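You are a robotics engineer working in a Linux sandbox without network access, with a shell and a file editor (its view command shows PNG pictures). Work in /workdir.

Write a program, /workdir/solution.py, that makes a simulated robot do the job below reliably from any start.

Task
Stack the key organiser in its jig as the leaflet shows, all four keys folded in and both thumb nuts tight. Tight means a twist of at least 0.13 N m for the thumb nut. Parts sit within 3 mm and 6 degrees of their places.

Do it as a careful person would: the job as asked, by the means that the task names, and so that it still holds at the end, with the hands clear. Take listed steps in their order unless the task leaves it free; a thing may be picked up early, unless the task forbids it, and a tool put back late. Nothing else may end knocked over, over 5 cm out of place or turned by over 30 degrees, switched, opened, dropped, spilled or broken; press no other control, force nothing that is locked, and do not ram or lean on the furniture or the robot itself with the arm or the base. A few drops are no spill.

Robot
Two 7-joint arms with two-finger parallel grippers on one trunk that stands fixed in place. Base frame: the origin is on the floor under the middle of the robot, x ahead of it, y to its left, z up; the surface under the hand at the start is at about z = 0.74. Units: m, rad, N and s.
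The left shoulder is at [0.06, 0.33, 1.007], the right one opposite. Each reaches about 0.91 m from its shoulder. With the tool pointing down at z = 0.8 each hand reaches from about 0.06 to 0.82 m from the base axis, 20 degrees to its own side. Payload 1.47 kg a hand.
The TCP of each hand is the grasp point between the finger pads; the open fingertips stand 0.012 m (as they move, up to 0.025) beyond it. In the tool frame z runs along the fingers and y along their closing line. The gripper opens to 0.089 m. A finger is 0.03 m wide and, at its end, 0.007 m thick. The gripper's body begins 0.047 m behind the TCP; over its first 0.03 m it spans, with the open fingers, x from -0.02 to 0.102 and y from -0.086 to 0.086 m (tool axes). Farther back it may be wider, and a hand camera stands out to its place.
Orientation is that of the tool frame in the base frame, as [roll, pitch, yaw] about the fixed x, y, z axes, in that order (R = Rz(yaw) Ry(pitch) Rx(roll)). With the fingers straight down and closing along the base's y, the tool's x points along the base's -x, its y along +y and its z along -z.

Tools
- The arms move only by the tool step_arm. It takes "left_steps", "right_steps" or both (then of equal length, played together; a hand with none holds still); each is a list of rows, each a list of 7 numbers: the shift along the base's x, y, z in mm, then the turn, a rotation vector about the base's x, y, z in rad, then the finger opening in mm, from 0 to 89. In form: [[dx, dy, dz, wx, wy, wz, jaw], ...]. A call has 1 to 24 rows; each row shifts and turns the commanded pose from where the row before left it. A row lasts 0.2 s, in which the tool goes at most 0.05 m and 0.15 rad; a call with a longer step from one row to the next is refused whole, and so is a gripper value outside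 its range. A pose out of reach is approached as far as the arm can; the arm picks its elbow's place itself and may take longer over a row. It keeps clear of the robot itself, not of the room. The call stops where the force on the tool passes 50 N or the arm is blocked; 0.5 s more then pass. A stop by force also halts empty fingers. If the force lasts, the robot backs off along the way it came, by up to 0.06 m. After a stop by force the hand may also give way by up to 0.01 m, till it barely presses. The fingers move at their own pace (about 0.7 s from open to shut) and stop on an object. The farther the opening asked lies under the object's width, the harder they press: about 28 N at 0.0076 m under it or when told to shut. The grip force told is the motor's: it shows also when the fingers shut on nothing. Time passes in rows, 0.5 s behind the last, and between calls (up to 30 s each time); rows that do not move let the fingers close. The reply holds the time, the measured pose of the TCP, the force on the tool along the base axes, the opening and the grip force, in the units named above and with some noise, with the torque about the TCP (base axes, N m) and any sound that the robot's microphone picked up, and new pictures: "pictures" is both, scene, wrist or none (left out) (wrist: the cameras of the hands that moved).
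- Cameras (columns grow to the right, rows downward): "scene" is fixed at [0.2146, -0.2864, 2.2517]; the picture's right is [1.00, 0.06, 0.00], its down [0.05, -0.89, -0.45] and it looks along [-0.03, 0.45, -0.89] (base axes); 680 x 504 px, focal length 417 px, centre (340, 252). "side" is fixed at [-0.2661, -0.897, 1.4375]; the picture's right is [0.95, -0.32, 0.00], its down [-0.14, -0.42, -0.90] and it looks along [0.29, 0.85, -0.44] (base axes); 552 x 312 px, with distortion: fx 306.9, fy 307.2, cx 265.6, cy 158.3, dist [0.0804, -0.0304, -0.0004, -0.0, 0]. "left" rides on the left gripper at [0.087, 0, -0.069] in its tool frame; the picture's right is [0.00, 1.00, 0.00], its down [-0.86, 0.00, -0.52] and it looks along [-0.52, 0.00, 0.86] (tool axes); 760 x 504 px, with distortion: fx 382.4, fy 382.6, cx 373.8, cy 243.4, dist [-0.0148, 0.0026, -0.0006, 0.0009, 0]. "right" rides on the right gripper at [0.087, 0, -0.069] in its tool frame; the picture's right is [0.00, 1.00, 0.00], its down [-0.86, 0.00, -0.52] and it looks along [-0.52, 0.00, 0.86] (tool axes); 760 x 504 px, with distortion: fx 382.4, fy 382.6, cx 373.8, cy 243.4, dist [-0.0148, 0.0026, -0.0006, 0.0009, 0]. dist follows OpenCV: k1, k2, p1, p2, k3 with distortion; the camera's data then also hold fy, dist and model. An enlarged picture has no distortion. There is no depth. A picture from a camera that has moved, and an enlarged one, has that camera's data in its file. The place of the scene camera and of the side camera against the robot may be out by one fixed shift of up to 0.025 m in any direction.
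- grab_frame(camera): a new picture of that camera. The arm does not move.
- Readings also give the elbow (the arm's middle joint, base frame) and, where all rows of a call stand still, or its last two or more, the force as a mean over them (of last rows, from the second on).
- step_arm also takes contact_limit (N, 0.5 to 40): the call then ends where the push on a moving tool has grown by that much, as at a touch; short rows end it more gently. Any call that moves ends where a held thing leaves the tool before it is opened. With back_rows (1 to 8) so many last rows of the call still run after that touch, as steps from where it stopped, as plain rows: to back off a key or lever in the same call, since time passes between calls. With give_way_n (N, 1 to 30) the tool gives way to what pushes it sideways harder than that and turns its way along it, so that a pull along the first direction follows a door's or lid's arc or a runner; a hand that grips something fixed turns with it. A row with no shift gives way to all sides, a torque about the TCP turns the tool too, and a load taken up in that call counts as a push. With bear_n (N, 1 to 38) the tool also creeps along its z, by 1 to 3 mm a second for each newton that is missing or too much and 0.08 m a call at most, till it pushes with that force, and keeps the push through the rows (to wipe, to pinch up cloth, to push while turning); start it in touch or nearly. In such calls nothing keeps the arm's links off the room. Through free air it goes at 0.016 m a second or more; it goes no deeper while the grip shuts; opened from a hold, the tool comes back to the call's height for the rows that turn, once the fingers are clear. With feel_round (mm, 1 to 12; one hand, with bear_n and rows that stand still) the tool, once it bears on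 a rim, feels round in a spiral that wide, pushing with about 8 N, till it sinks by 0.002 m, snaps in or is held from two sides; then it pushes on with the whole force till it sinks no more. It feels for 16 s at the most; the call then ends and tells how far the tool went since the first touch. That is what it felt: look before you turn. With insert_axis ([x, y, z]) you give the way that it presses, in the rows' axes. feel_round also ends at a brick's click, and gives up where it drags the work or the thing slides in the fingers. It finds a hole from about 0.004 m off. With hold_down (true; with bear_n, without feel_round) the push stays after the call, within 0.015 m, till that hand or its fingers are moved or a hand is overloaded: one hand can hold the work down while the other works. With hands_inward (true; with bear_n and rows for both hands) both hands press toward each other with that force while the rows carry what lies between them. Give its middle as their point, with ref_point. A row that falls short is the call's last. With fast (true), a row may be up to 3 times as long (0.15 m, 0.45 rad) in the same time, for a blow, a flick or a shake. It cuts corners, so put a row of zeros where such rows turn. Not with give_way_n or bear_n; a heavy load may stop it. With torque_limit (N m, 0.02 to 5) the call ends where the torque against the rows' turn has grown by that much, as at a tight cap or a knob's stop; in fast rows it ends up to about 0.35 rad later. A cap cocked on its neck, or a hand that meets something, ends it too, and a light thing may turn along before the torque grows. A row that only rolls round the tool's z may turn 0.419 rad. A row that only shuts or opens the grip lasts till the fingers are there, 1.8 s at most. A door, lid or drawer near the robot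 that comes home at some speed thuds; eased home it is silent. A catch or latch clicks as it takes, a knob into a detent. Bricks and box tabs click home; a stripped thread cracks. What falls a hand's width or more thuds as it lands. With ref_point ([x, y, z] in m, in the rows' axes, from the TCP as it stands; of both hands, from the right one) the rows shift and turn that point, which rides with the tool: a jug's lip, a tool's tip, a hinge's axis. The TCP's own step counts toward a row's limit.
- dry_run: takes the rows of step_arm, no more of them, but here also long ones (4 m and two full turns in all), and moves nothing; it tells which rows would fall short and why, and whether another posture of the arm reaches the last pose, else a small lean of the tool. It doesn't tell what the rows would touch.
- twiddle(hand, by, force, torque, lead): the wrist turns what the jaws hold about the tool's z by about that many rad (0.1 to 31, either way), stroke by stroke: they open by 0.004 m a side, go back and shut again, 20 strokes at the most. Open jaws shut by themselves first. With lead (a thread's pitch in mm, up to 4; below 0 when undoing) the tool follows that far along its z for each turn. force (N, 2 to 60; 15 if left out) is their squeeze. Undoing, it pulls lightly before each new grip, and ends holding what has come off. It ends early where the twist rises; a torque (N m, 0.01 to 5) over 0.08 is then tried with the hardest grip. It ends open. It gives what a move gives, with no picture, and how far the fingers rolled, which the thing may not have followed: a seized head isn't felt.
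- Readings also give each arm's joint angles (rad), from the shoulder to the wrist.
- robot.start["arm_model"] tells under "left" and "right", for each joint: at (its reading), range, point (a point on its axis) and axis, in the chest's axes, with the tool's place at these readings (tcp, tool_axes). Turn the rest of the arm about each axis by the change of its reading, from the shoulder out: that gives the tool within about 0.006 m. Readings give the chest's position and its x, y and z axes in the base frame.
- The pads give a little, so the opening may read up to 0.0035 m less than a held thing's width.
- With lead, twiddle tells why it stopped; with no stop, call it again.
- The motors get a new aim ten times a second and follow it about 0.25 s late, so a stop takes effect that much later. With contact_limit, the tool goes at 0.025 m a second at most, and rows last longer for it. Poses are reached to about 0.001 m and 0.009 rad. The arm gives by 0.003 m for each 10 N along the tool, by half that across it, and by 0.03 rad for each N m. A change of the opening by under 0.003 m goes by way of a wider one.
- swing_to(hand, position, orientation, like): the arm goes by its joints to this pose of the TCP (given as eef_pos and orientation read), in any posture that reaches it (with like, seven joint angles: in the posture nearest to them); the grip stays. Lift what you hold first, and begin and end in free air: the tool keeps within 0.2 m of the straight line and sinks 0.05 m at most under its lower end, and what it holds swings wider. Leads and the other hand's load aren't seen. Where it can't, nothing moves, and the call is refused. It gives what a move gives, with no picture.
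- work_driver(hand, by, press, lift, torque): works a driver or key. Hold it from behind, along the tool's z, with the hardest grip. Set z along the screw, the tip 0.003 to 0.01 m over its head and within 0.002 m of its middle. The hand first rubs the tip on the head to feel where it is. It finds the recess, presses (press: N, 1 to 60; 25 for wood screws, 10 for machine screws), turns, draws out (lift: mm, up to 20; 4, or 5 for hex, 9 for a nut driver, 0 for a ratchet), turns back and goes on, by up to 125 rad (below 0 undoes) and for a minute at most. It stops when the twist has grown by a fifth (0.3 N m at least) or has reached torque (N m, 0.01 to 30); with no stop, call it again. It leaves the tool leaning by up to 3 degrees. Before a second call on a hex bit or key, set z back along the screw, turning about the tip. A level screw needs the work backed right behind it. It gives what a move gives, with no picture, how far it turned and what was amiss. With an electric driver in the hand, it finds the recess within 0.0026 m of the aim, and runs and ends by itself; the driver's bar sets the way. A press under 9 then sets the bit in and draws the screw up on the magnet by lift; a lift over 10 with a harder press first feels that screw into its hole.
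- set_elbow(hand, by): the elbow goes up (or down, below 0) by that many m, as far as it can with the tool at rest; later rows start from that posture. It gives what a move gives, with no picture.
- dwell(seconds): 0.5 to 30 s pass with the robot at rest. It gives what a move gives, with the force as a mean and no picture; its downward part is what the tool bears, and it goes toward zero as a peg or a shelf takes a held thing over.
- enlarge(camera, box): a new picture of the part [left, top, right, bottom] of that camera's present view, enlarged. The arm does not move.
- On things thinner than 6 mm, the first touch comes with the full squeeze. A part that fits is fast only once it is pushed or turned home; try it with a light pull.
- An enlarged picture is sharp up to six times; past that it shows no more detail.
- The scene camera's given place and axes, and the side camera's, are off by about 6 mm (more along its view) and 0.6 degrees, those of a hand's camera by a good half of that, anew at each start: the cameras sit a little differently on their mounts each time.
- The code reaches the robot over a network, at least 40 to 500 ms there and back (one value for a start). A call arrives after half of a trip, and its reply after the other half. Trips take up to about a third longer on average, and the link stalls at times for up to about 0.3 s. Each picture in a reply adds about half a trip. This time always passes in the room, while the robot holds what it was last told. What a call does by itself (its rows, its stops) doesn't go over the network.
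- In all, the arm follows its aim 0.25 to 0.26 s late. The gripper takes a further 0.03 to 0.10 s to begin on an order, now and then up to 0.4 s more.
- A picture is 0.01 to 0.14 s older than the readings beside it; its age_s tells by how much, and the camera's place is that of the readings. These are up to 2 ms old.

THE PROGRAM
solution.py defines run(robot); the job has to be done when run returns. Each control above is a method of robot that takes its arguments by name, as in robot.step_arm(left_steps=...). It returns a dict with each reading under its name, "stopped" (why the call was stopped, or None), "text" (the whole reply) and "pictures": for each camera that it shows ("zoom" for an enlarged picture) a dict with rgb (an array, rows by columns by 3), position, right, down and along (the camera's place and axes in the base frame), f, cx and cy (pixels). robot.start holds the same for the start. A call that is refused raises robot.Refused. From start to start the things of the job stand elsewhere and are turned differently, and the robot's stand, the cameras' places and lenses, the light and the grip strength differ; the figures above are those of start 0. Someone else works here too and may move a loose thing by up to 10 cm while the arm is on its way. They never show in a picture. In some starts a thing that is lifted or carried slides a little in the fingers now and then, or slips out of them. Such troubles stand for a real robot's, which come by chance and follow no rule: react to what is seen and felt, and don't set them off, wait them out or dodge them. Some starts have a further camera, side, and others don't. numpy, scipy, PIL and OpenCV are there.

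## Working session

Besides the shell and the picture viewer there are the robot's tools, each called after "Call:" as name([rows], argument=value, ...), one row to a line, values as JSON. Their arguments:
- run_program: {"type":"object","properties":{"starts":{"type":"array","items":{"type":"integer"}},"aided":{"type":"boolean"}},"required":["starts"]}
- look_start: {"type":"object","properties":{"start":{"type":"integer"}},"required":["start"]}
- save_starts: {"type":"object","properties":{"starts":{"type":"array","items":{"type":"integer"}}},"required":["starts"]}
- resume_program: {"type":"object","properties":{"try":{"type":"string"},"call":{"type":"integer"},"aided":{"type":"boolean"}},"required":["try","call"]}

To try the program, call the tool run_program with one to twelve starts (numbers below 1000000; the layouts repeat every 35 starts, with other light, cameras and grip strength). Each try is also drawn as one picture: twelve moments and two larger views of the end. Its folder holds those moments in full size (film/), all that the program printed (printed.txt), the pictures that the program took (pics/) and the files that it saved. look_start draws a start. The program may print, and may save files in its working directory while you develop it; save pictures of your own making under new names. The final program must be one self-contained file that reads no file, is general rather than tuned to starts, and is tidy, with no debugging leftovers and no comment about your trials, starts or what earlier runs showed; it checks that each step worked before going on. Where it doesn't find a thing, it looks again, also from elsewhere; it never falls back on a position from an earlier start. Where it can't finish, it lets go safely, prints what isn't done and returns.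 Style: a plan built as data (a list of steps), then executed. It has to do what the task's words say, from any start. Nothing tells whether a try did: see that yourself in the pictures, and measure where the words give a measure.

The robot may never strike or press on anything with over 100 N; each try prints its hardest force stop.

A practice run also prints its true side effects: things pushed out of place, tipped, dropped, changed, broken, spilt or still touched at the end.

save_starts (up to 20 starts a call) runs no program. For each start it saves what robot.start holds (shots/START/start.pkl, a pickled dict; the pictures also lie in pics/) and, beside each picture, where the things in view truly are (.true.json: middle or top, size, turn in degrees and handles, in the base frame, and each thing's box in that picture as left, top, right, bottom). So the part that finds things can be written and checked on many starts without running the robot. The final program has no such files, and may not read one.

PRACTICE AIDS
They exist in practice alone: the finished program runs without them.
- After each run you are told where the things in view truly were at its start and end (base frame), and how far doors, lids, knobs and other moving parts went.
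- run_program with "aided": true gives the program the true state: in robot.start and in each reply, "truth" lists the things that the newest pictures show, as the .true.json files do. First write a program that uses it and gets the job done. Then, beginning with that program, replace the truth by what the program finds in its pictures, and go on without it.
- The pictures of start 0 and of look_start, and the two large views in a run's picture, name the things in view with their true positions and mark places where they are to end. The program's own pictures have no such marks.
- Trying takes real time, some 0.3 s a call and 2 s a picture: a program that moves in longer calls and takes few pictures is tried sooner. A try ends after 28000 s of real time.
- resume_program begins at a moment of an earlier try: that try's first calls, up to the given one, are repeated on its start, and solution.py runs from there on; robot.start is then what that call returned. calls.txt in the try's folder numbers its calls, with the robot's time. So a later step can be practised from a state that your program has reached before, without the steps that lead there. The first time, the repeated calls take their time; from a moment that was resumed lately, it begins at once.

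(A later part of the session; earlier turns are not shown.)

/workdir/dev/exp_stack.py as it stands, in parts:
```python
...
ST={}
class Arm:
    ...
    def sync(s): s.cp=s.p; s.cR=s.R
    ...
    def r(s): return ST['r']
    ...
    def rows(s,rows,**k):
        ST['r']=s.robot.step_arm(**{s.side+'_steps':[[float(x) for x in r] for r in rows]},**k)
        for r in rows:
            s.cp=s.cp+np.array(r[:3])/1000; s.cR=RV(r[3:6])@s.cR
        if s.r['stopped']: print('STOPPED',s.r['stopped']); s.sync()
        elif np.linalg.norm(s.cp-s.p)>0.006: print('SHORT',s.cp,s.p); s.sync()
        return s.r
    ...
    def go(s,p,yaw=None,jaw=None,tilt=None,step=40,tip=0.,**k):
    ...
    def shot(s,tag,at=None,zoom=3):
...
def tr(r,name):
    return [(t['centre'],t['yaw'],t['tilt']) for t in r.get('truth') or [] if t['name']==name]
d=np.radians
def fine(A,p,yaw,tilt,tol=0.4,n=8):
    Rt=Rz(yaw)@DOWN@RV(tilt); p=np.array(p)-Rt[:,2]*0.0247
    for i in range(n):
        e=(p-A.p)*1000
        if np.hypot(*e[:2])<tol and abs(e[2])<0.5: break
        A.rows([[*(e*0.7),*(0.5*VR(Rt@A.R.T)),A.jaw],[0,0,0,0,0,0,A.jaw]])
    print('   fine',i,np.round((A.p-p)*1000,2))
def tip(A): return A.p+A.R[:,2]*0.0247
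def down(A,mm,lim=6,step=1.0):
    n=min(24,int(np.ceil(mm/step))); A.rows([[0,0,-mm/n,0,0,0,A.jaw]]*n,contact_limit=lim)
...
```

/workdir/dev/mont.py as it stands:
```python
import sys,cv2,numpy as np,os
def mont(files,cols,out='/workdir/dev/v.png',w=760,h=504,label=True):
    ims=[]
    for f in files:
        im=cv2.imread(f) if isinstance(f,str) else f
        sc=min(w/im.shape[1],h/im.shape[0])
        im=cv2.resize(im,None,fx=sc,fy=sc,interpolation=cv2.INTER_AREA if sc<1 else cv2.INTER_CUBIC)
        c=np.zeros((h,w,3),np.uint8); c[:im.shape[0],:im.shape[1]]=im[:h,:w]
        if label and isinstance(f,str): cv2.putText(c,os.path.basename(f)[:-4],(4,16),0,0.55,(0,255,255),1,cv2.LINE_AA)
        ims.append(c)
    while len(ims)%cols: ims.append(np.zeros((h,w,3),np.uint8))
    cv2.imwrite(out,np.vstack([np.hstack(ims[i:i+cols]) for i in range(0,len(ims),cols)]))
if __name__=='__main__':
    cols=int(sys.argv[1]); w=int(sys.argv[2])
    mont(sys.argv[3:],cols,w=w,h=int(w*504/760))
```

Call:
run_program(starts=[36,37,38,39,40,41,42,43,44,45,46,66], aided=true)

```text
start 36: the program ran to its end; ended at 13 s after 13 calls; force stops 0; side effects: none; picture: runs/010_start36/film.png
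truly, at the start (base frame, m): red key middle [0.642, 0.186, 0.758], turned -89.0 degrees; blue key middle [0.734, 0.188, 0.758], turned -89.0 degrees; yellow key middle [0.596, 0.185, 0.758], turned -89.0 degrees; green key middle [0.688, 0.187, 0.758], turned -89.0 degrees; white spacer middle [0.665, -0.175, 0.757], turned -108.0 degrees; white spacer middle [0.647, -0.232, 0.757], turned -108.0 degrees; orange top bar middle [0.709, -0.22, 0.758], turned -108.0 degrees; thumb nut middle [0.726, 0.073, 0.745], turned 161.0 degrees; thumb nut middle [0.629, -0.047, 0.745], turned -124.0 degrees; ribbed beech board middle [0.646, -0.2, 0.748], turned -108.0 degrees; bottom bar middle [0.68, -0.035, 0.768], turned -90.0 degrees; camera middle [0.605, -0.455, 0.781], turned -90.0 degrees
truly, at the end (base frame, m): red key middle [0.642, 0.186, 0.758], turned -89.0 degrees; blue key middle [0.734, 0.188, 0.758], turned -89.0 degrees; yellow key middle [0.596, 0.185, 0.758], turned -89.0 degrees; green key middle [0.688, 0.187, 0.758], turned -89.0 degrees; white spacer middle [0.665, -0.175, 0.757], turned -108.0 degrees; white spacer middle [0.647, -0.232, 0.757], turned -108.0 degrees; orange top bar middle [0.709, -0.22, 0.758], turned -108.0 degrees; thumb nut middle [0.726, 0.073, 0.745], turned 161.0 degrees; thumb nut middle [0.629, -0.047, 0.745], turned -124.0 degrees; ribbed beech board middle [0.646, -0.2, 0.748], turned -108.0 degrees; ribbed beech board middle [0.665, 0.186, 0.748], turned -89.0 degrees; camera middle [0.605, -0.455, 0.781], turned -90.0 degrees; bottom bar middle [0.68, -0.035, 0.768], turned -90.0 degrees; microphone middle [0.77, -0.385, 0.82], turned -90.0 degrees; leaflet middle [0.898, 0.02, 0.873], turned -90.0 degrees; blue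 plug middle [0.72, -0.552, 0.746], turned 0.0 degrees
jig [0.68, -0.035, 0.768] -90.0
[([0.898, 0.02, 0.873], -90.0, 0)]

start 37: the program ran to its end; ended at 11 s after 13 calls; force stops 0; side effects: none; picture: runs/010_start37/film.png
truly, at the start (base frame, m): red key middle [0.655, 0.317, 0.758], turned -97.0 degrees; blue key middle [0.746, 0.305, 0.758], turned -97.0 degrees; yellow key middle [0.609, 0.323, 0.758], turned -97.0 degrees; green key middle [0.701, 0.311, 0.758], turned -97.0 degrees; white spacer middle [0.609, -0.04, 0.757], turned -94.0 degrees; white spacer middle [0.605, -0.1, 0.757], turned -94.0 degrees; orange top bar middle [0.663, -0.074, 0.758], turned -94.0 degrees; thumb nut middle [0.61, -0.213, 0.745], turned 43.0 degrees; thumb nut middle [0.557, 0.195, 0.745], turned 73.0 degrees; ribbed beech board middle [0.597, -0.069, 0.748], turned -94.0 degrees; camera middle [0.605, -0.305, 0.781], turned -90.0 degrees; ribbed beech board middle [0.678, 0.314, 0.748], turned -97.0 degrees
truly, at the end (base frame, m): red key middle [0.655, 0.317, 0.758], turned -97.0 degrees; blue key middle [0.746, 0.305, 0.758], turned -97.0 degrees; yellow key middle [0.609, 0.323, 0.758], turned -97.0 degrees; green key middle [0.701, 0.311, 0.758], turned -97.0 degrees; white spacer middle [0.609, -0.04, 0.757], turned -94.0 degrees; white spacer middle [0.605, -0.1, 0.757], turned -94.0 degrees; orange top bar middle [0.663, -0.074, 0.758], turned -94.0 degrees; thumb nut middle [0.61, -0.213, 0.745], turned 43.0 degrees; thumb nut middle [0.557, 0.195, 0.745], turned 73.0 degrees; ribbed beech board middle [0.597, -0.069, 0.748], turned -94.0 degrees; ribbed beech board middle [0.678, 0.314, 0.748], turned -97.0 degrees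; camera middle [0.605, -0.305, 0.781], turned -90.0 degrees; bottom bar middle [0.68, 0.115, 0.768], turned -90.0 degrees; microphone middle [0.77, -0.235, 0.82], turned -90.0 degrees; leaflet middle [0.922, 0.099, 0.873], turned -91.0 degrees; blue plug middle [0.72, -0.402, 0.746], turned 0.0 degrees
jig [0.68, 0.115, 0.768] -90.0
[([0.922, 0.099, 0.873], -91.0, 0)]

start 38: the program ran to its end; ended at 11 s after 13 calls; force stops 0; side effects: none; picture: runs/010_start38/film.png
truly, at the start (base frame, m): red key middle [0.616, 0.284, 0.758], turned -93.0 degrees; blue key middle [0.708, 0.279, 0.758], turned -93.0 degrees; yellow key middle [0.57, 0.286, 0.758], turned -93.0 degrees; green key middle [0.662, 0.282, 0.758], turned -93.0 degrees; white spacer middle [0.682, -0.069, 0.757], turned -91.0 degrees; white spacer middle [0.681, -0.128, 0.757], turned -91.0 degrees; orange top bar middle [0.738, -0.099, 0.758], turned -91.0 degrees; thumb nut middle [0.527, -0.195, 0.745], turned 18.0 degrees; thumb nut middle [0.62, 0.006, 0.745], turned 99.0 degrees; ribbed beech board middle [0.639, 0.283, 0.748], turned -93.0 degrees; camera middle [0.605, -0.305, 0.781], turned -90.0 degrees
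truly, at the end (base frame, m): red key middle [0.616, 0.284, 0.758], turned -93.0 degrees; blue key middle [0.708, 0.279, 0.758], turned -93.0 degrees; yellow key middle [0.57, 0.286, 0.758], turned -93.0 degrees; green key middle [0.662, 0.282, 0.758], turned -93.0 degrees; white spacer middle [0.682, -0.069, 0.757], turned -91.0 degrees; white spacer middle [0.681, -0.128, 0.757], turned -91.0 degrees; orange top bar middle [0.738, -0.099, 0.758], turned -91.0 degrees; thumb nut middle [0.527, -0.195, 0.745], turned 18.0 degrees; thumb nut middle [0.62, 0.006, 0.745], turned 99.0 degrees; ribbed beech board middle [0.639, 0.283, 0.748], turned -93.0 degrees; ribbed beech board middle [0.672, -0.098, 0.748], turned -91.0 degrees; camera middle [0.605, -0.305, 0.781], turned -90.0 degrees; bottom bar middle [0.68, 0.115, 0.768], turned -90.0 degrees; microphone middle [0.77, -0.235, 0.82], turned -90.0 degrees; leaflet middle [0.888, 0.069, 0.873], turned -92.0 degrees; blue plug middle [0.72, -0.402, 0.746], turned 0.0 degrees
jig [0.68, 0.115, 0.768] -90.0
[([0.888, 0.069, 0.873], -92.0, 0)]

start 39: the program ran to its end; ended at 16 s after 13 calls; force stops 0; side effects: none; picture: runs/010_start39/film.png
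truly, at the start (base frame, m): red key middle [0.571, 0.251, 0.758], turned -92.0 degrees; blue key middle [0.663, 0.248, 0.758], turned -92.0 degrees; yellow key middle [0.526, 0.252, 0.758], turned -92.0 degrees; green key middle [0.617, 0.249, 0.758], turned -92.0 degrees; white spacer middle [0.616, -0.122, 0.757], turned -98.0 degrees; white spacer middle [0.607, -0.181, 0.757], turned -98.0 degrees; orange top bar middle [0.667, -0.159, 0.758], turned -98.0 degrees; thumb nut middle [0.739, 0.046, 0.745], turned 59.0 degrees; thumb nut middle [0.592, 0.111, 0.745], turned -21.0 degrees; ribbed beech board middle [0.602, -0.15, 0.748], turned -98.0 degrees; camera middle [0.605, -0.355, 0.781], turned -90.0 degrees; ribbed beech board middle [0.594, 0.25, 0.748], turned -92.0 degrees; bottom bar middle [0.68, 0.065, 0.768], turned -90.0 degrees
truly, at the end (base frame, m): red key middle [0.571, 0.251, 0.758], turned -92.0 degrees; blue key middle [0.663, 0.248, 0.758], turned -92.0 degrees; yellow key middle [0.526, 0.252, 0.758], turned -92.0 degrees; green key middle [0.617, 0.249, 0.758], turned -92.0 degrees; white spacer middle [0.616, -0.122, 0.757], turned -98.0 degrees; white spacer middle [0.607, -0.181, 0.757], turned -98.0 degrees; orange top bar middle [0.667, -0.159, 0.758], turned -98.0 degrees; thumb nut middle [0.739, 0.046, 0.745], turned 59.0 degrees; thumb nut middle [0.592, 0.111, 0.745], turned -21.0 degrees; ribbed beech board middle [0.602, -0.15, 0.748], turned -98.0 degrees; ribbed beech board middle [0.594, 0.25, 0.748], turned -92.0 degrees; camera middle [0.605, -0.355, 0.781], turned -90.0 degrees; bottom bar middle [0.68, 0.065, 0.768], turned -90.0 degrees; microphone middle [0.77, -0.285, 0.82], turned -90.0 degrees; leaflet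 middle [0.896, 0.089, 0.873], turned -91.0 degrees; blue plug middle [0.72, -0.452, 0.746], turned 0.0 degrees
jig [0.68, 0.065, 0.768] -90.0
[([0.896, 0.089, 0.873], -91.0, 0)]

start 40: the program ran to its end; ended at 12 s after 13 calls; force stops 0; side effects: none; picture: runs/010_start40/film.png
truly, at the start (base frame, m): red key middle [0.597, 0.172, 0.758], turned -83.0 degrees; blue key middle [0.688, 0.183, 0.758], turned -83.0 degrees; yellow key middle [0.551, 0.167, 0.758], turned -83.0 degrees; green key middle [0.642, 0.178, 0.758], turned -83.0 degrees; white spacer middle [0.687, -0.199, 0.757], turned -96.0 degrees; white spacer middle [0.681, -0.258, 0.757], turned -96.0 degrees; orange top bar middle [0.739, -0.234, 0.758], turned -96.0 degrees; thumb nut middle [0.718, 0.043, 0.745], turned -180.0 degrees; thumb nut middle [0.614, -0.054, 0.745], turned -91.0 degrees; ribbed beech board middle [0.619, 0.175, 0.748], turned -83.0 degrees; ribbed beech board middle [0.674, -0.227, 0.748], turned -96.0 degrees; bottom bar middle [0.68, -0.035, 0.768], turned -90.0 degrees; camera middle [0.605, -0.455, 0.781], turned -90.0 degrees
truly, at the end (base frame, m): red key middle [0.597, 0.172, 0.758], turned -83.0 degrees; blue key middle [0.688, 0.183, 0.758], turned -83.0 degrees; yellow key middle [0.551, 0.167, 0.758], turned -83.0 degrees; green key middle [0.642, 0.178, 0.758], turned -83.0 degrees; white spacer middle [0.687, -0.199, 0.757], turned -96.0 degrees; white spacer middle [0.681, -0.258, 0.757], turned -96.0 degrees; orange top bar middle [0.739, -0.234, 0.758], turned -96.0 degrees; thumb nut middle [0.718, 0.043, 0.745], turned -180.0 degrees; thumb nut middle [0.614, -0.054, 0.745], turned -91.0 degrees; ribbed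 beech board middle [0.619, 0.175, 0.748], turned -83.0 degrees; ribbed beech board middle [0.674, -0.227, 0.748], turned -96.0 degrees; camera middle [0.605, -0.455, 0.781], turned -90.0 degrees; bottom bar middle [0.68, -0.035, 0.768], turned -90.0 degrees; microphone middle [0.77, -0.385, 0.82], turned -90.0 degrees; leaflet middle [0.913, 0.01, 0.873], turned -92.0 degrees; blue plug middle [0.72, -0.552, 0.746], turned 0.0 degrees
jig [0.68, -0.035, 0.768] -90.0
[([0.913, 0.01, 0.873], -92.0, 0)]

start 41: the program ran to its end; ended at 18 s after 13 calls; force stops 0; side effects: none; picture: runs/010_start41/film.png
truly, at the start (base frame, m): red key middle [0.652, 0.311, 0.758], turned -112.0 degrees; blue key middle [0.737, 0.277, 0.758], turned -112.0 degrees; yellow key middle [0.609, 0.328, 0.758], turned -112.0 degrees; green key middle [0.695, 0.294, 0.758], turned -112.0 degrees; white spacer middle [0.697, -0.054, 0.757], turned -83.0 degrees; white spacer middle [0.705, -0.114, 0.757], turned -83.0 degrees; orange top bar middle [0.757, -0.077, 0.758], turned -83.0 degrees; thumb nut middle [0.614, 0.058, 0.745], turned 1.0 degrees; thumb nut middle [0.6, -0.021, 0.748], turned -177.0 degrees; ribbed beech board middle [0.691, -0.085, 0.748], turned -83.0 degrees; camera middle [0.655, -0.305, 0.781], turned -90.0 degrees
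truly, at the end (base frame, m): red key middle [0.652, 0.311, 0.758], turned -112.0 degrees; blue key middle [0.737, 0.277, 0.758], turned -112.0 degrees; yellow key middle [0.609, 0.328, 0.758], turned -112.0 degrees; green key middle [0.695, 0.294, 0.758], turned -112.0 degrees; white spacer middle [0.697, -0.054, 0.757], turned -83.0 degrees; white spacer middle [0.705, -0.114, 0.757], turned -83.0 degrees; orange top bar middle [0.757, -0.077, 0.758], turned -83.0 degrees; thumb nut middle [0.614, 0.058, 0.745], turned 1.0 degrees; thumb nut middle [0.6, -0.021, 0.748], turned -177.0 degrees; ribbed beech board middle [0.691, -0.085, 0.748], turned -83.0 degrees; ribbed beech board middle [0.673, 0.302, 0.748], turned -112.0 degrees; camera middle [0.655, -0.305, 0.781], turned -90.0 degrees; bottom bar middle [0.73, 0.115, 0.768], turned -90.0 degrees; microphone middle [0.82, -0.235, 0.82], turned -90.0 degrees; leaflet middle [0.951, 0.075, 0.873], turned -95.0 degrees; blue plug middle [0.77, -0.402, 0.746], turned 0.0 degrees
jig [0.73, 0.115, 0.768] -90.0
[([0.951, 0.075, 0.873], -95.0, 0)]

start 42: the program ran to its end; ended at 13 s after 13 calls; force stops 0; side effects: none; picture: runs/010_start42/film.png
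truly, at the start (base frame, m): red key middle [0.601, 0.138, 0.758], turned -72.0 degrees; blue key middle [0.688, 0.167, 0.758], turned -72.0 degrees; yellow key middle [0.557, 0.124, 0.758], turned -72.0 degrees; green key middle [0.644, 0.153, 0.758], turned -72.0 degrees; white spacer middle [0.686, -0.198, 0.757], turned -91.0 degrees; white spacer middle [0.685, -0.258, 0.757], turned -91.0 degrees; orange top bar middle [0.741, -0.229, 0.758], turned -91.0 degrees; thumb nut middle [0.537, -0.07, 0.745], turned 31.0 degrees; thumb nut middle [0.706, -0.132, 0.745], turned 49.0 degrees; ribbed beech board middle [0.622, 0.145, 0.748], turned -72.0 degrees; ribbed beech board middle [0.675, -0.228, 0.748], turned -91.0 degrees; camera middle [0.605, -0.455, 0.781], turned -90.0 degrees
truly, at the end (base frame, m): red key middle [0.601, 0.138, 0.758], turned -72.0 degrees; blue key middle [0.688, 0.167, 0.758], turned -72.0 degrees; yellow key middle [0.557, 0.124, 0.758], turned -72.0 degrees; green key middle [0.644, 0.153, 0.758], turned -72.0 degrees; white spacer middle [0.686, -0.198, 0.757], turned -91.0 degrees; white spacer middle [0.685, -0.258, 0.757], turned -91.0 degrees; orange top bar middle [0.741, -0.229, 0.758], turned -91.0 degrees; thumb nut middle [0.537, -0.07, 0.745], turned 31.0 degrees; thumb nut middle [0.706, -0.132, 0.745], turned 49.0 degrees; ribbed beech board middle [0.622, 0.145, 0.748], turned -72.0 degrees; ribbed beech board middle [0.675, -0.228, 0.748], turned -91.0 degrees; camera middle [0.605, -0.455, 0.781], turned -90.0 degrees; bottom bar middle [0.68, -0.035, 0.768], turned -90.0 degrees; microphone middle [0.77, -0.385, 0.82], turned -90.0 degrees; leaflet middle [0.905, -0.049, 0.873], turned -87.0 degrees;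 blue plug middle [0.72, -0.552, 0.746], turned 0.0 degrees
jig [0.68, -0.035, 0.768] -90.0
[([0.905, -0.049, 0.873], -87.0, 0)]

start 43: the program crashed; ended at 7 s after 5 calls; force stops 0; side effects: none; picture: runs/010_start43/film.png
truly, at the start (base frame, m): red key middle [0.638, 0.165, 0.758], turned -82.0 degrees; blue key middle [0.729, 0.177, 0.758], turned -82.0 degrees; yellow key middle [0.593, 0.159, 0.758], turned -82.0 degrees; green key middle [0.684, 0.171, 0.758], turned -82.0 degrees; white spacer middle [0.672, -0.158, 0.757], turned -85.0 degrees; white spacer middle [0.677, -0.217, 0.757], turned -85.0 degrees; orange top bar middle [0.73, -0.183, 0.758], turned -85.0 degrees; thumb nut middle [0.797, -0.087, 0.745], turned -87.0 degrees; thumb nut middle [0.575, -0.152, 0.753], turned 1.0 degrees; ribbed beech board middle [0.665, -0.188, 0.748], turned -85.0 degrees; camera middle [0.655, -0.405, 0.781], turned -90.0 degrees
truly, at the end (base frame, m): red key middle [0.638, 0.165, 0.758], turned -82.0 degrees; blue key middle [0.729, 0.177, 0.758], turned -82.0 degrees; yellow key middle [0.593, 0.159, 0.758], turned -82.0 degrees; green key middle [0.684, 0.171, 0.758], turned -82.0 degrees; white spacer middle [0.672, -0.158, 0.757], turned -85.0 degrees; white spacer middle [0.677, -0.217, 0.757], turned -85.0 degrees; orange top bar middle [0.73, -0.183, 0.758], turned -85.0 degrees; thumb nut middle [0.797, -0.087, 0.745], turned -87.0 degrees; thumb nut middle [0.575, -0.152, 0.753], turned 1.0 degrees; ribbed beech board middle [0.665, -0.188, 0.748], turned -85.0 degrees; ribbed beech board middle [0.661, 0.168, 0.748], turned -82.0 degrees; camera middle [0.655, -0.405, 0.781], turned -90.0 degrees
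Traceback (most recent call last):
  File "solution.py", line 79, in run
    J=[t for t in T if t['name']=='bottom bar'][0]
      ~~~~~~~~~~~~~~~~~~~~~~~~~~~~~~~~~~~~~~~~~^^^
IndexError: list index out of range

start 44: the program ran to its end; ended at 10 s after 13 calls; force stops 0; side effects: none; picture: runs/010_start44/film.png
truly, at the start (base frame, m): red key middle [0.609, 0.265, 0.758], turned -90.0 degrees; blue key middle [0.701, 0.265, 0.758], turned -90.0 degrees; yellow key middle [0.563, 0.265, 0.758], turned -90.0 degrees; green key middle [0.655, 0.265, 0.758], turned -90.0 degrees; white spacer middle [0.678, -0.085, 0.757], turned -90.0 degrees; white spacer middle [0.679, -0.145, 0.757], turned -90.0 degrees; orange top bar middle [0.735, -0.114, 0.758], turned -90.0 degrees; thumb nut middle [0.562, 0.026, 0.745], turned -162.0 degrees; thumb nut middle [0.726, 0.1, 0.745], turned 75.0 degrees; ribbed beech board middle [0.632, 0.265, 0.748], turned -90.0 degrees; ribbed beech board middle [0.669, -0.115, 0.748], turned -90.0 degrees; camera middle [0.605, -0.355, 0.781], turned -90.0 degrees; bottom bar middle [0.68, 0.065, 0.768], turned -90.0 degrees; microphone middle [0.77, -0.285, 0.82], turned -90.0 degrees
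truly, at the end (base frame, m): red key middle [0.609, 0.265, 0.758], turned -90.0 degrees; blue key middle [0.701, 0.265, 0.758], turned -90.0 degrees; yellow key middle [0.563, 0.265, 0.758], turned -90.0 degrees; green key middle [0.655, 0.265, 0.758], turned -90.0 degrees; white spacer middle [0.678, -0.085, 0.757], turned -90.0 degrees; white spacer middle [0.679, -0.145, 0.757], turned -90.0 degrees; orange top bar middle [0.735, -0.114, 0.758], turned -90.0 degrees; thumb nut middle [0.562, 0.026, 0.745], turned -162.0 degrees; thumb nut middle [0.726, 0.1, 0.745], turned 75.0 degrees; ribbed beech board middle [0.632, 0.265, 0.748], turned -90.0 degrees; ribbed beech board middle [0.669, -0.115, 0.748], turned -90.0 degrees; camera middle [0.605, -0.355, 0.781], turned -90.0 degrees; bottom bar middle [0.68, 0.065, 0.768], turned -90.0 degrees; microphone middle [0.77, -0.285, 0.82], turned -90.0 degrees; leaflet middle [0.883, -0.001, 0.873], turned -88.0 degrees; blue plug middle [0.72, -0.452, 0.746], turned 0.0 degrees
jig [0.68, 0.065, 0.768] -90.0
[([0.883, -0.001, 0.873], -88.0, 0)]

start 45: the program ran to its end; ended at 16 s after 13 calls; force stops 0; side effects: none; picture: runs/010_start45/film.png
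truly, at the start (base frame, m): red key middle [0.635, 0.185, 0.758], turned -68.0 degrees; blue key middle [0.72, 0.22, 0.758], turned -68.0 degrees; yellow key middle [0.593, 0.167, 0.758], turned -68.0 degrees; green key middle [0.678, 0.202, 0.758], turned -68.0 degrees; white spacer middle [0.693, -0.171, 0.757], turned -86.0 degrees; white spacer middle [0.697, -0.231, 0.757], turned -86.0 degrees; orange top bar middle [0.751, -0.197, 0.758], turned -86.0 degrees; thumb nut middle [0.739, -0.07, 0.745], turned -79.0 degrees; thumb nut middle [0.539, -0.224, 0.745], turned -67.0 degrees; ribbed beech board middle [0.657, 0.193, 0.748], turned -68.0 degrees; bottom bar middle [0.68, 0.015, 0.768], turned -90.0 degrees; recorder middle [0.625, -0.715, 0.767], turned -90.0 degrees
truly, at the end (base frame, m): red key middle [0.635, 0.185, 0.758], turned -68.0 degrees; blue key middle [0.72, 0.22, 0.758], turned -68.0 degrees; yellow key middle [0.593, 0.167, 0.758], turned -68.0 degrees; green key middle [0.678, 0.202, 0.758], turned -68.0 degrees; white spacer middle [0.693, -0.171, 0.757], turned -86.0 degrees; white spacer middle [0.697, -0.231, 0.757], turned -86.0 degrees; orange top bar middle [0.751, -0.197, 0.758], turned -86.0 degrees; thumb nut middle [0.739, -0.07, 0.745], turned -79.0 degrees; thumb nut middle [0.539, -0.224, 0.745], turned -67.0 degrees; ribbed beech board middle [0.657, 0.193, 0.748], turned -68.0 degrees; ribbed beech board middle [0.685, -0.202, 0.748], turned -86.0 degrees; camera middle [0.605, -0.405, 0.781], turned -90.0 degrees; bottom bar middle [0.68, 0.015, 0.768], turned -90.0 degrees; microphone middle [0.77, -0.335, 0.82], turned -90.0 degrees; leaflet middle [0.898, 0.012, 0.873], turned -89.0 degrees; blue plug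 middle [0.72, -0.502, 0.746], turned 0.0 degrees
jig [0.68, 0.015, 0.768] -90.0
[([0.898, 0.012, 0.873], -89.0, 0)]

start 46: the program ran to its end; ended at 10 s after 13 calls; force stops 0; side effects: none; picture: runs/010_start46/film.png
truly, at the start (base frame, m): red key middle [0.645, 0.156, 0.758], turned -84.0 degrees; blue key middle [0.737, 0.165, 0.758], turned -84.0 degrees; yellow key middle [0.599, 0.152, 0.758], turned -84.0 degrees; green key middle [0.691, 0.161, 0.758], turned -84.0 degrees; white spacer middle [0.608, -0.171, 0.757], turned -84.0 degrees; white spacer middle [0.615, -0.23, 0.757], turned -84.0 degrees; orange top bar middle [0.667, -0.194, 0.758], turned -84.0 degrees; thumb nut middle [0.565, -0.344, 0.745], turned 48.0 degrees; thumb nut middle [0.569, -0.073, 0.745], turned -108.0 degrees; ribbed beech board middle [0.668, 0.158, 0.748], turned -84.0 degrees; ribbed beech board middle [0.602, -0.202, 0.748], turned -84.0 degrees; bottom bar middle [0.68, -0.035, 0.768], turned -90.0 degrees; camera middle [0.605, -0.455, 0.781], turned -90.0 degrees
truly, at the end (base frame, m): red key middle [0.645, 0.156, 0.758], turned -84.0 degrees; blue key middle [0.737, 0.165, 0.758], turned -84.0 degrees; yellow key middle [0.599, 0.152, 0.758], turned -84.0 degrees; green key middle [0.691, 0.161, 0.758], turned -84.0 degrees; white spacer middle [0.608, -0.171, 0.757], turned -84.0 degrees; white spacer middle [0.615, -0.23, 0.757], turned -84.0 degrees; orange top bar middle [0.667, -0.194, 0.758], turned -84.0 degrees; thumb nut middle [0.565, -0.344, 0.745], turned 48.0 degrees; thumb nut middle [0.569, -0.073, 0.745], turned -108.0 degrees; ribbed beech board middle [0.602, -0.202, 0.748], turned -84.0 degrees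; ribbed beech board middle [0.668, 0.158, 0.748], turned -84.0 degrees; camera middle [0.605, -0.455, 0.781], turned -90.0 degrees; bottom bar middle [0.68, -0.035, 0.768], turned -90.0 degrees; microphone middle [0.77, -0.385, 0.82], turned -90.0 degrees; leaflet middle [0.904, -0.091, 0.873], turned -93.0 degrees; blue plug middle [0.72, -0.552, 0.746], turned 0.0 degrees
jig [0.68, -0.035, 0.768] -90.0
[([0.904, -0.091, 0.873], -93.0, 0)]

start 66: the program ran to its end; ended at 14 s after 13 calls; force stops 0; side effects: none; picture: runs/010_start66/film.png
truly, at the start (base frame, m): red key middle [0.331, 0.519, 0.758], turned -47.0 degrees; blue key middle [0.398, 0.582, 0.758], turned -47.0 degrees; yellow key middle [0.298, 0.488, 0.758], turned -47.0 degrees; green key middle [0.365, 0.551, 0.758], turned -47.0 degrees; white spacer middle [0.591, 0.284, 0.757], turned -45.0 degrees; white spacer middle [0.633, 0.242, 0.757], turned -45.0 degrees; orange top bar middle [0.651, 0.303, 0.758], turned -45.0 degrees; thumb nut middle [0.695, 0.403, 0.745], turned -133.0 degrees; thumb nut middle [0.536, 0.484, 0.745], turned 34.0 degrees; bottom bar middle [0.506, 0.456, 0.768], turned -45.0 degrees; ribbed beech board middle [0.348, 0.535, 0.748], turned -47.0 degrees; leaflet middle [0.71, 0.59, 0.873], turned -46.0 degrees; ribbed beech board middle [0.605, 0.256, 0.748], turned -45.0 degrees
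truly, at the end (base frame, m): red key middle [0.331, 0.519, 0.758], turned -47.0 degrees; blue key middle [0.398, 0.582, 0.758], turned -47.0 degrees; yellow key middle [0.298, 0.488, 0.758], turned -47.0 degrees; green key middle [0.365, 0.551, 0.758], turned -47.0 degrees; white spacer middle [0.591, 0.284, 0.757], turned -45.0 degrees; white spacer middle [0.633, 0.242, 0.757], turned -45.0 degrees; orange top bar middle [0.651, 0.303, 0.758], turned -45.0 degrees; thumb nut middle [0.695, 0.403, 0.745], turned -133.0 degrees; thumb nut middle [0.536, 0.484, 0.745], turned 34.0 degrees; ribbed beech board middle [0.348, 0.535, 0.748], turned -47.0 degrees; bottom bar middle [0.506, 0.456, 0.768], turned -45.0 degrees; camera middle [0.75, 0.106, 0.781], turned -45.0 degrees; ribbed beech board middle [0.605, 0.256, 0.748], turned -45.0 degrees; leaflet middle [0.71, 0.59, 0.873], turned -46.0 degrees
jig [0.506, 0.456, 0.768] -45.0
[([0.71, 0.59, 0.873], -46.0, 0)]
```

```bash
cd /workdir && for d in runs/010*; do echo $d $(stat -c %y $d/solution.py | cut -c12-19) $(stat -c %y $d/s00*.png | cut -c12-19) $(stat -c %y $d/film.png | cut -c12-19); done; for d in runs/009* runs/007*; do echo $d $(stat -c %y $d/solution.py $d/s00*.png $d/s21*.png $d/film.png | cut -c12-19); done; grep -o '"name": "leaflet"[^}]*' shots/*/pics/*.true.json | head -2
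cd runs; python3 ../dev/mont.py 4 500 010_start{36,39,41,46,66}/s0[0123]*.png
```

```text
runs/010_start36 16:14:14 16:14:29 00:00:00
runs/010_start37 16:12:21 16:12:31 00:00:00
runs/010_start38 16:12:21 16:12:31 00:00:00
runs/010_start39 16:14:09 16:14:22 00:00:00
runs/010_start40 16:13:11 16:13:27 00:00:00
runs/010_start41 16:13:17 16:13:38 00:00:00
runs/010_start42 16:12:21 16:12:31 00:00:00
runs/010_start43 16:14:10 16:14:28 00:00:00
runs/010_start44 16:14:12 16:14:25 00:00:00
runs/010_start45 16:12:21 16:12:36 00:00:00
runs/010_start46 16:13:15 16:13:33 00:00:00
runs/010_start66 16:13:14 16:13:36 00:00:00
runs/009_start0 16:00:25 16:00:39 16:05:49 00:00:00
runs/007_start0 15:51:42 15:51:56 15:54:45 00:00:00
shots/33/pics/000_left.true.json:"name": "leaflet", "centre": [0.915, 0.058, 0.873], "size": [0.42, 0.193, 0.265], "yaw": -88.0, "tilt": 0, "foot_top_z": [0.74, 1.005], "box": [-21, 329, 414, 510]
shots/33/pics/000_right.true.json:"name": "leaflet", "centre": [0.915, 0.058, 0.873], "size": [0.42, 0.193, 0.265], "yaw": -88.0, "tilt": 0, "foot_top_z": [0.74, 1.005], "box": [660, 362, 773, 508]
```

View /workdir/dev/v.png

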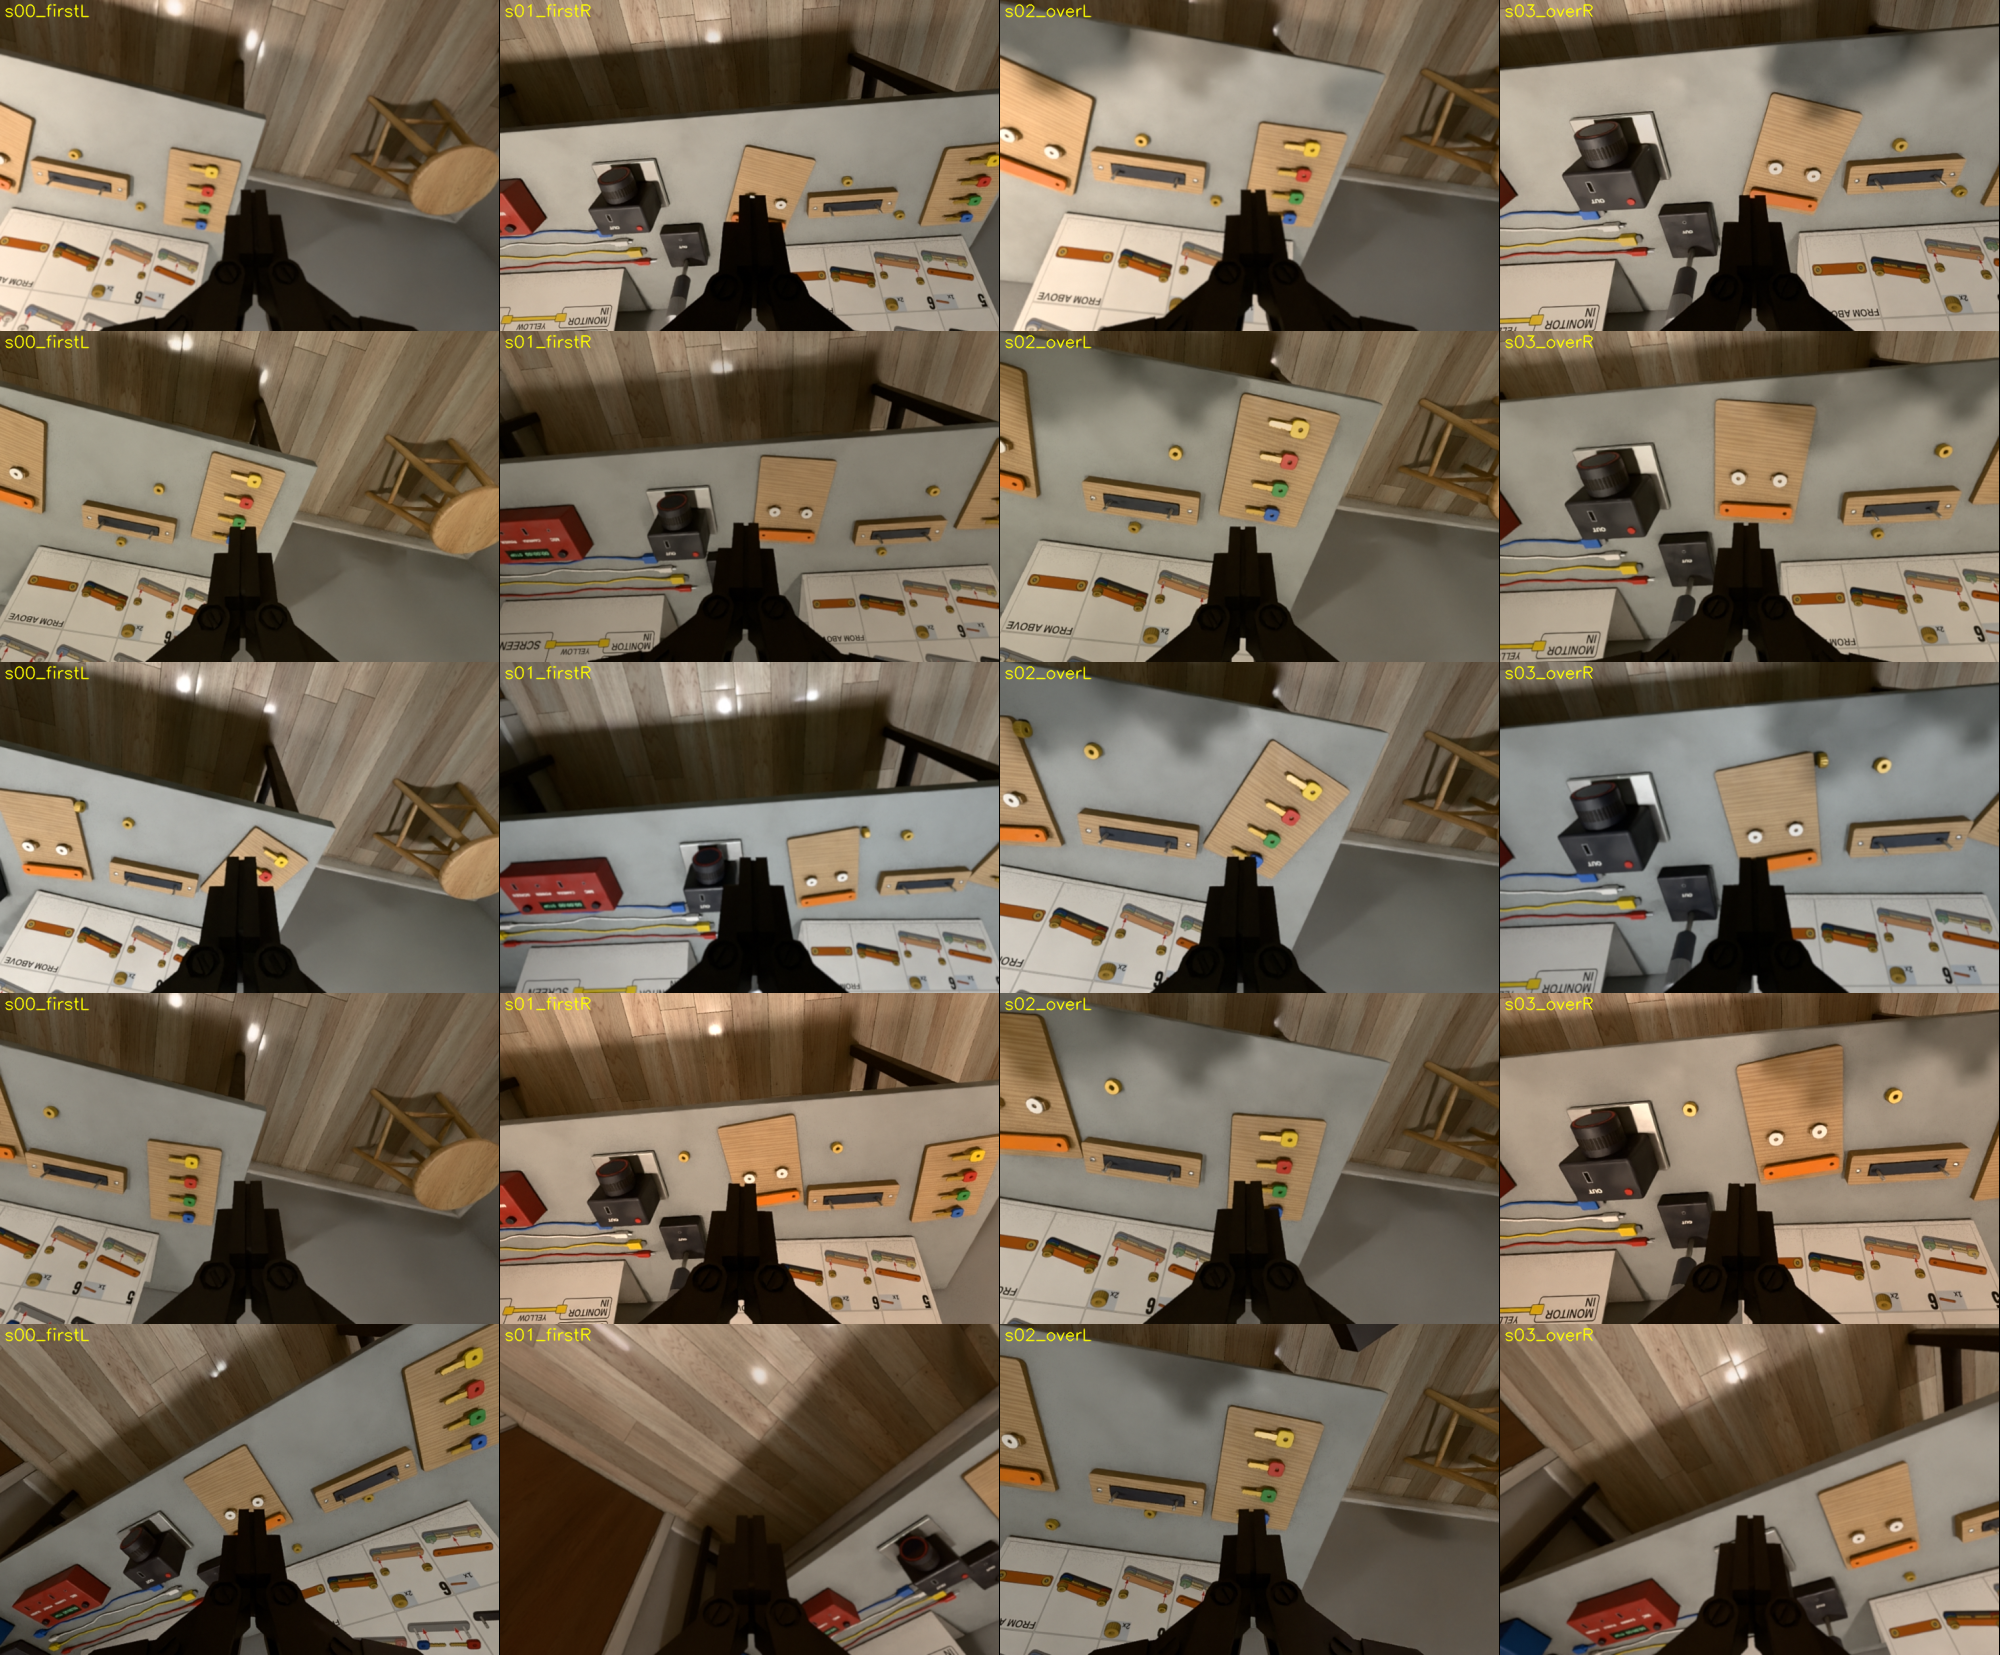

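```bash
cd /workdir
grep -n enlarge runs/009_start0/calls.txt | awk '{print $1}' | cut -d: -f1 | tr '\n' ' '
cat dev/lib0.py > solution.py; sed -n '/^d=np.radians/,/^def move/p' dev/exp_stack.py | head -n -1 >> solution.py; cat >> solution.py <<'EOF'
def run(robot):
    ST['r']=robot.dwell(seconds=0.5)
    L=Arm(robot,'left'); L.jaw=0; L.yaw=d(270); tilt=[d(-8),0,0]
    def rep(tag):
        print('  ',tag,np.round((tip(L)-[0.68,0.02,0])*1000,1),'F',L.F,L.r.get('left_mean force'),'t',L.r['clock'],(L.r['stopped'] or '')[:0])
    for off,meth in [((0,0),'push'),((0,0),'give'),((0.8,0),'push'),((0,0.8),'give'),((-0.8,0),'feel'),((0,-1.5),'push'),((2.2,0),'feel')]:
        h=np.array([0.68+off[0]/1000,0.02+off[1]/1000,0.785])
        L.go(h,d(270),tilt=tilt,tip=0.0247,step=5); fine(L,h,d(270),tilt,n=3)
        print(off,meth)
        if meth=='push':
            for lim in (5,10,20):
                down(L,tip(L)[2]*1000-757,lim,step=1.5); rep(lim)
                if tip(L)[2]<0.7615: break
        elif meth=='give':
            L.rows([[0,0,-1.5,0,0,0,0]]*18,give_way_n=2,contact_limit=10); rep('give')
        else:
            down(L,tip(L)[2]*1000-757,4,step=1.5); rep(4)
            L.rows([[0,0,0,0,0,0,0]]*2,bear_n=10,feel_round=3,insert_axis=[0,0,-1]); rep('feel'); L.sync()
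            print([l for l in L.r['text'].split('\n') if not l.startswith(('left_','right_','chest','clock'))])
        L.rows([[0,0,2,0,0,0,0]]*int((786-tip(L)[2]*1000)/2))
    print(tr(L.shot('end'),'blue key'),tip(L))
EOF
```

```text
5 28 30 34 39 57 59 63 69 85 87 91 96 119 121 125 131 147 149 153 158 171 173 177 183 201 203 207 213 231 233 
```

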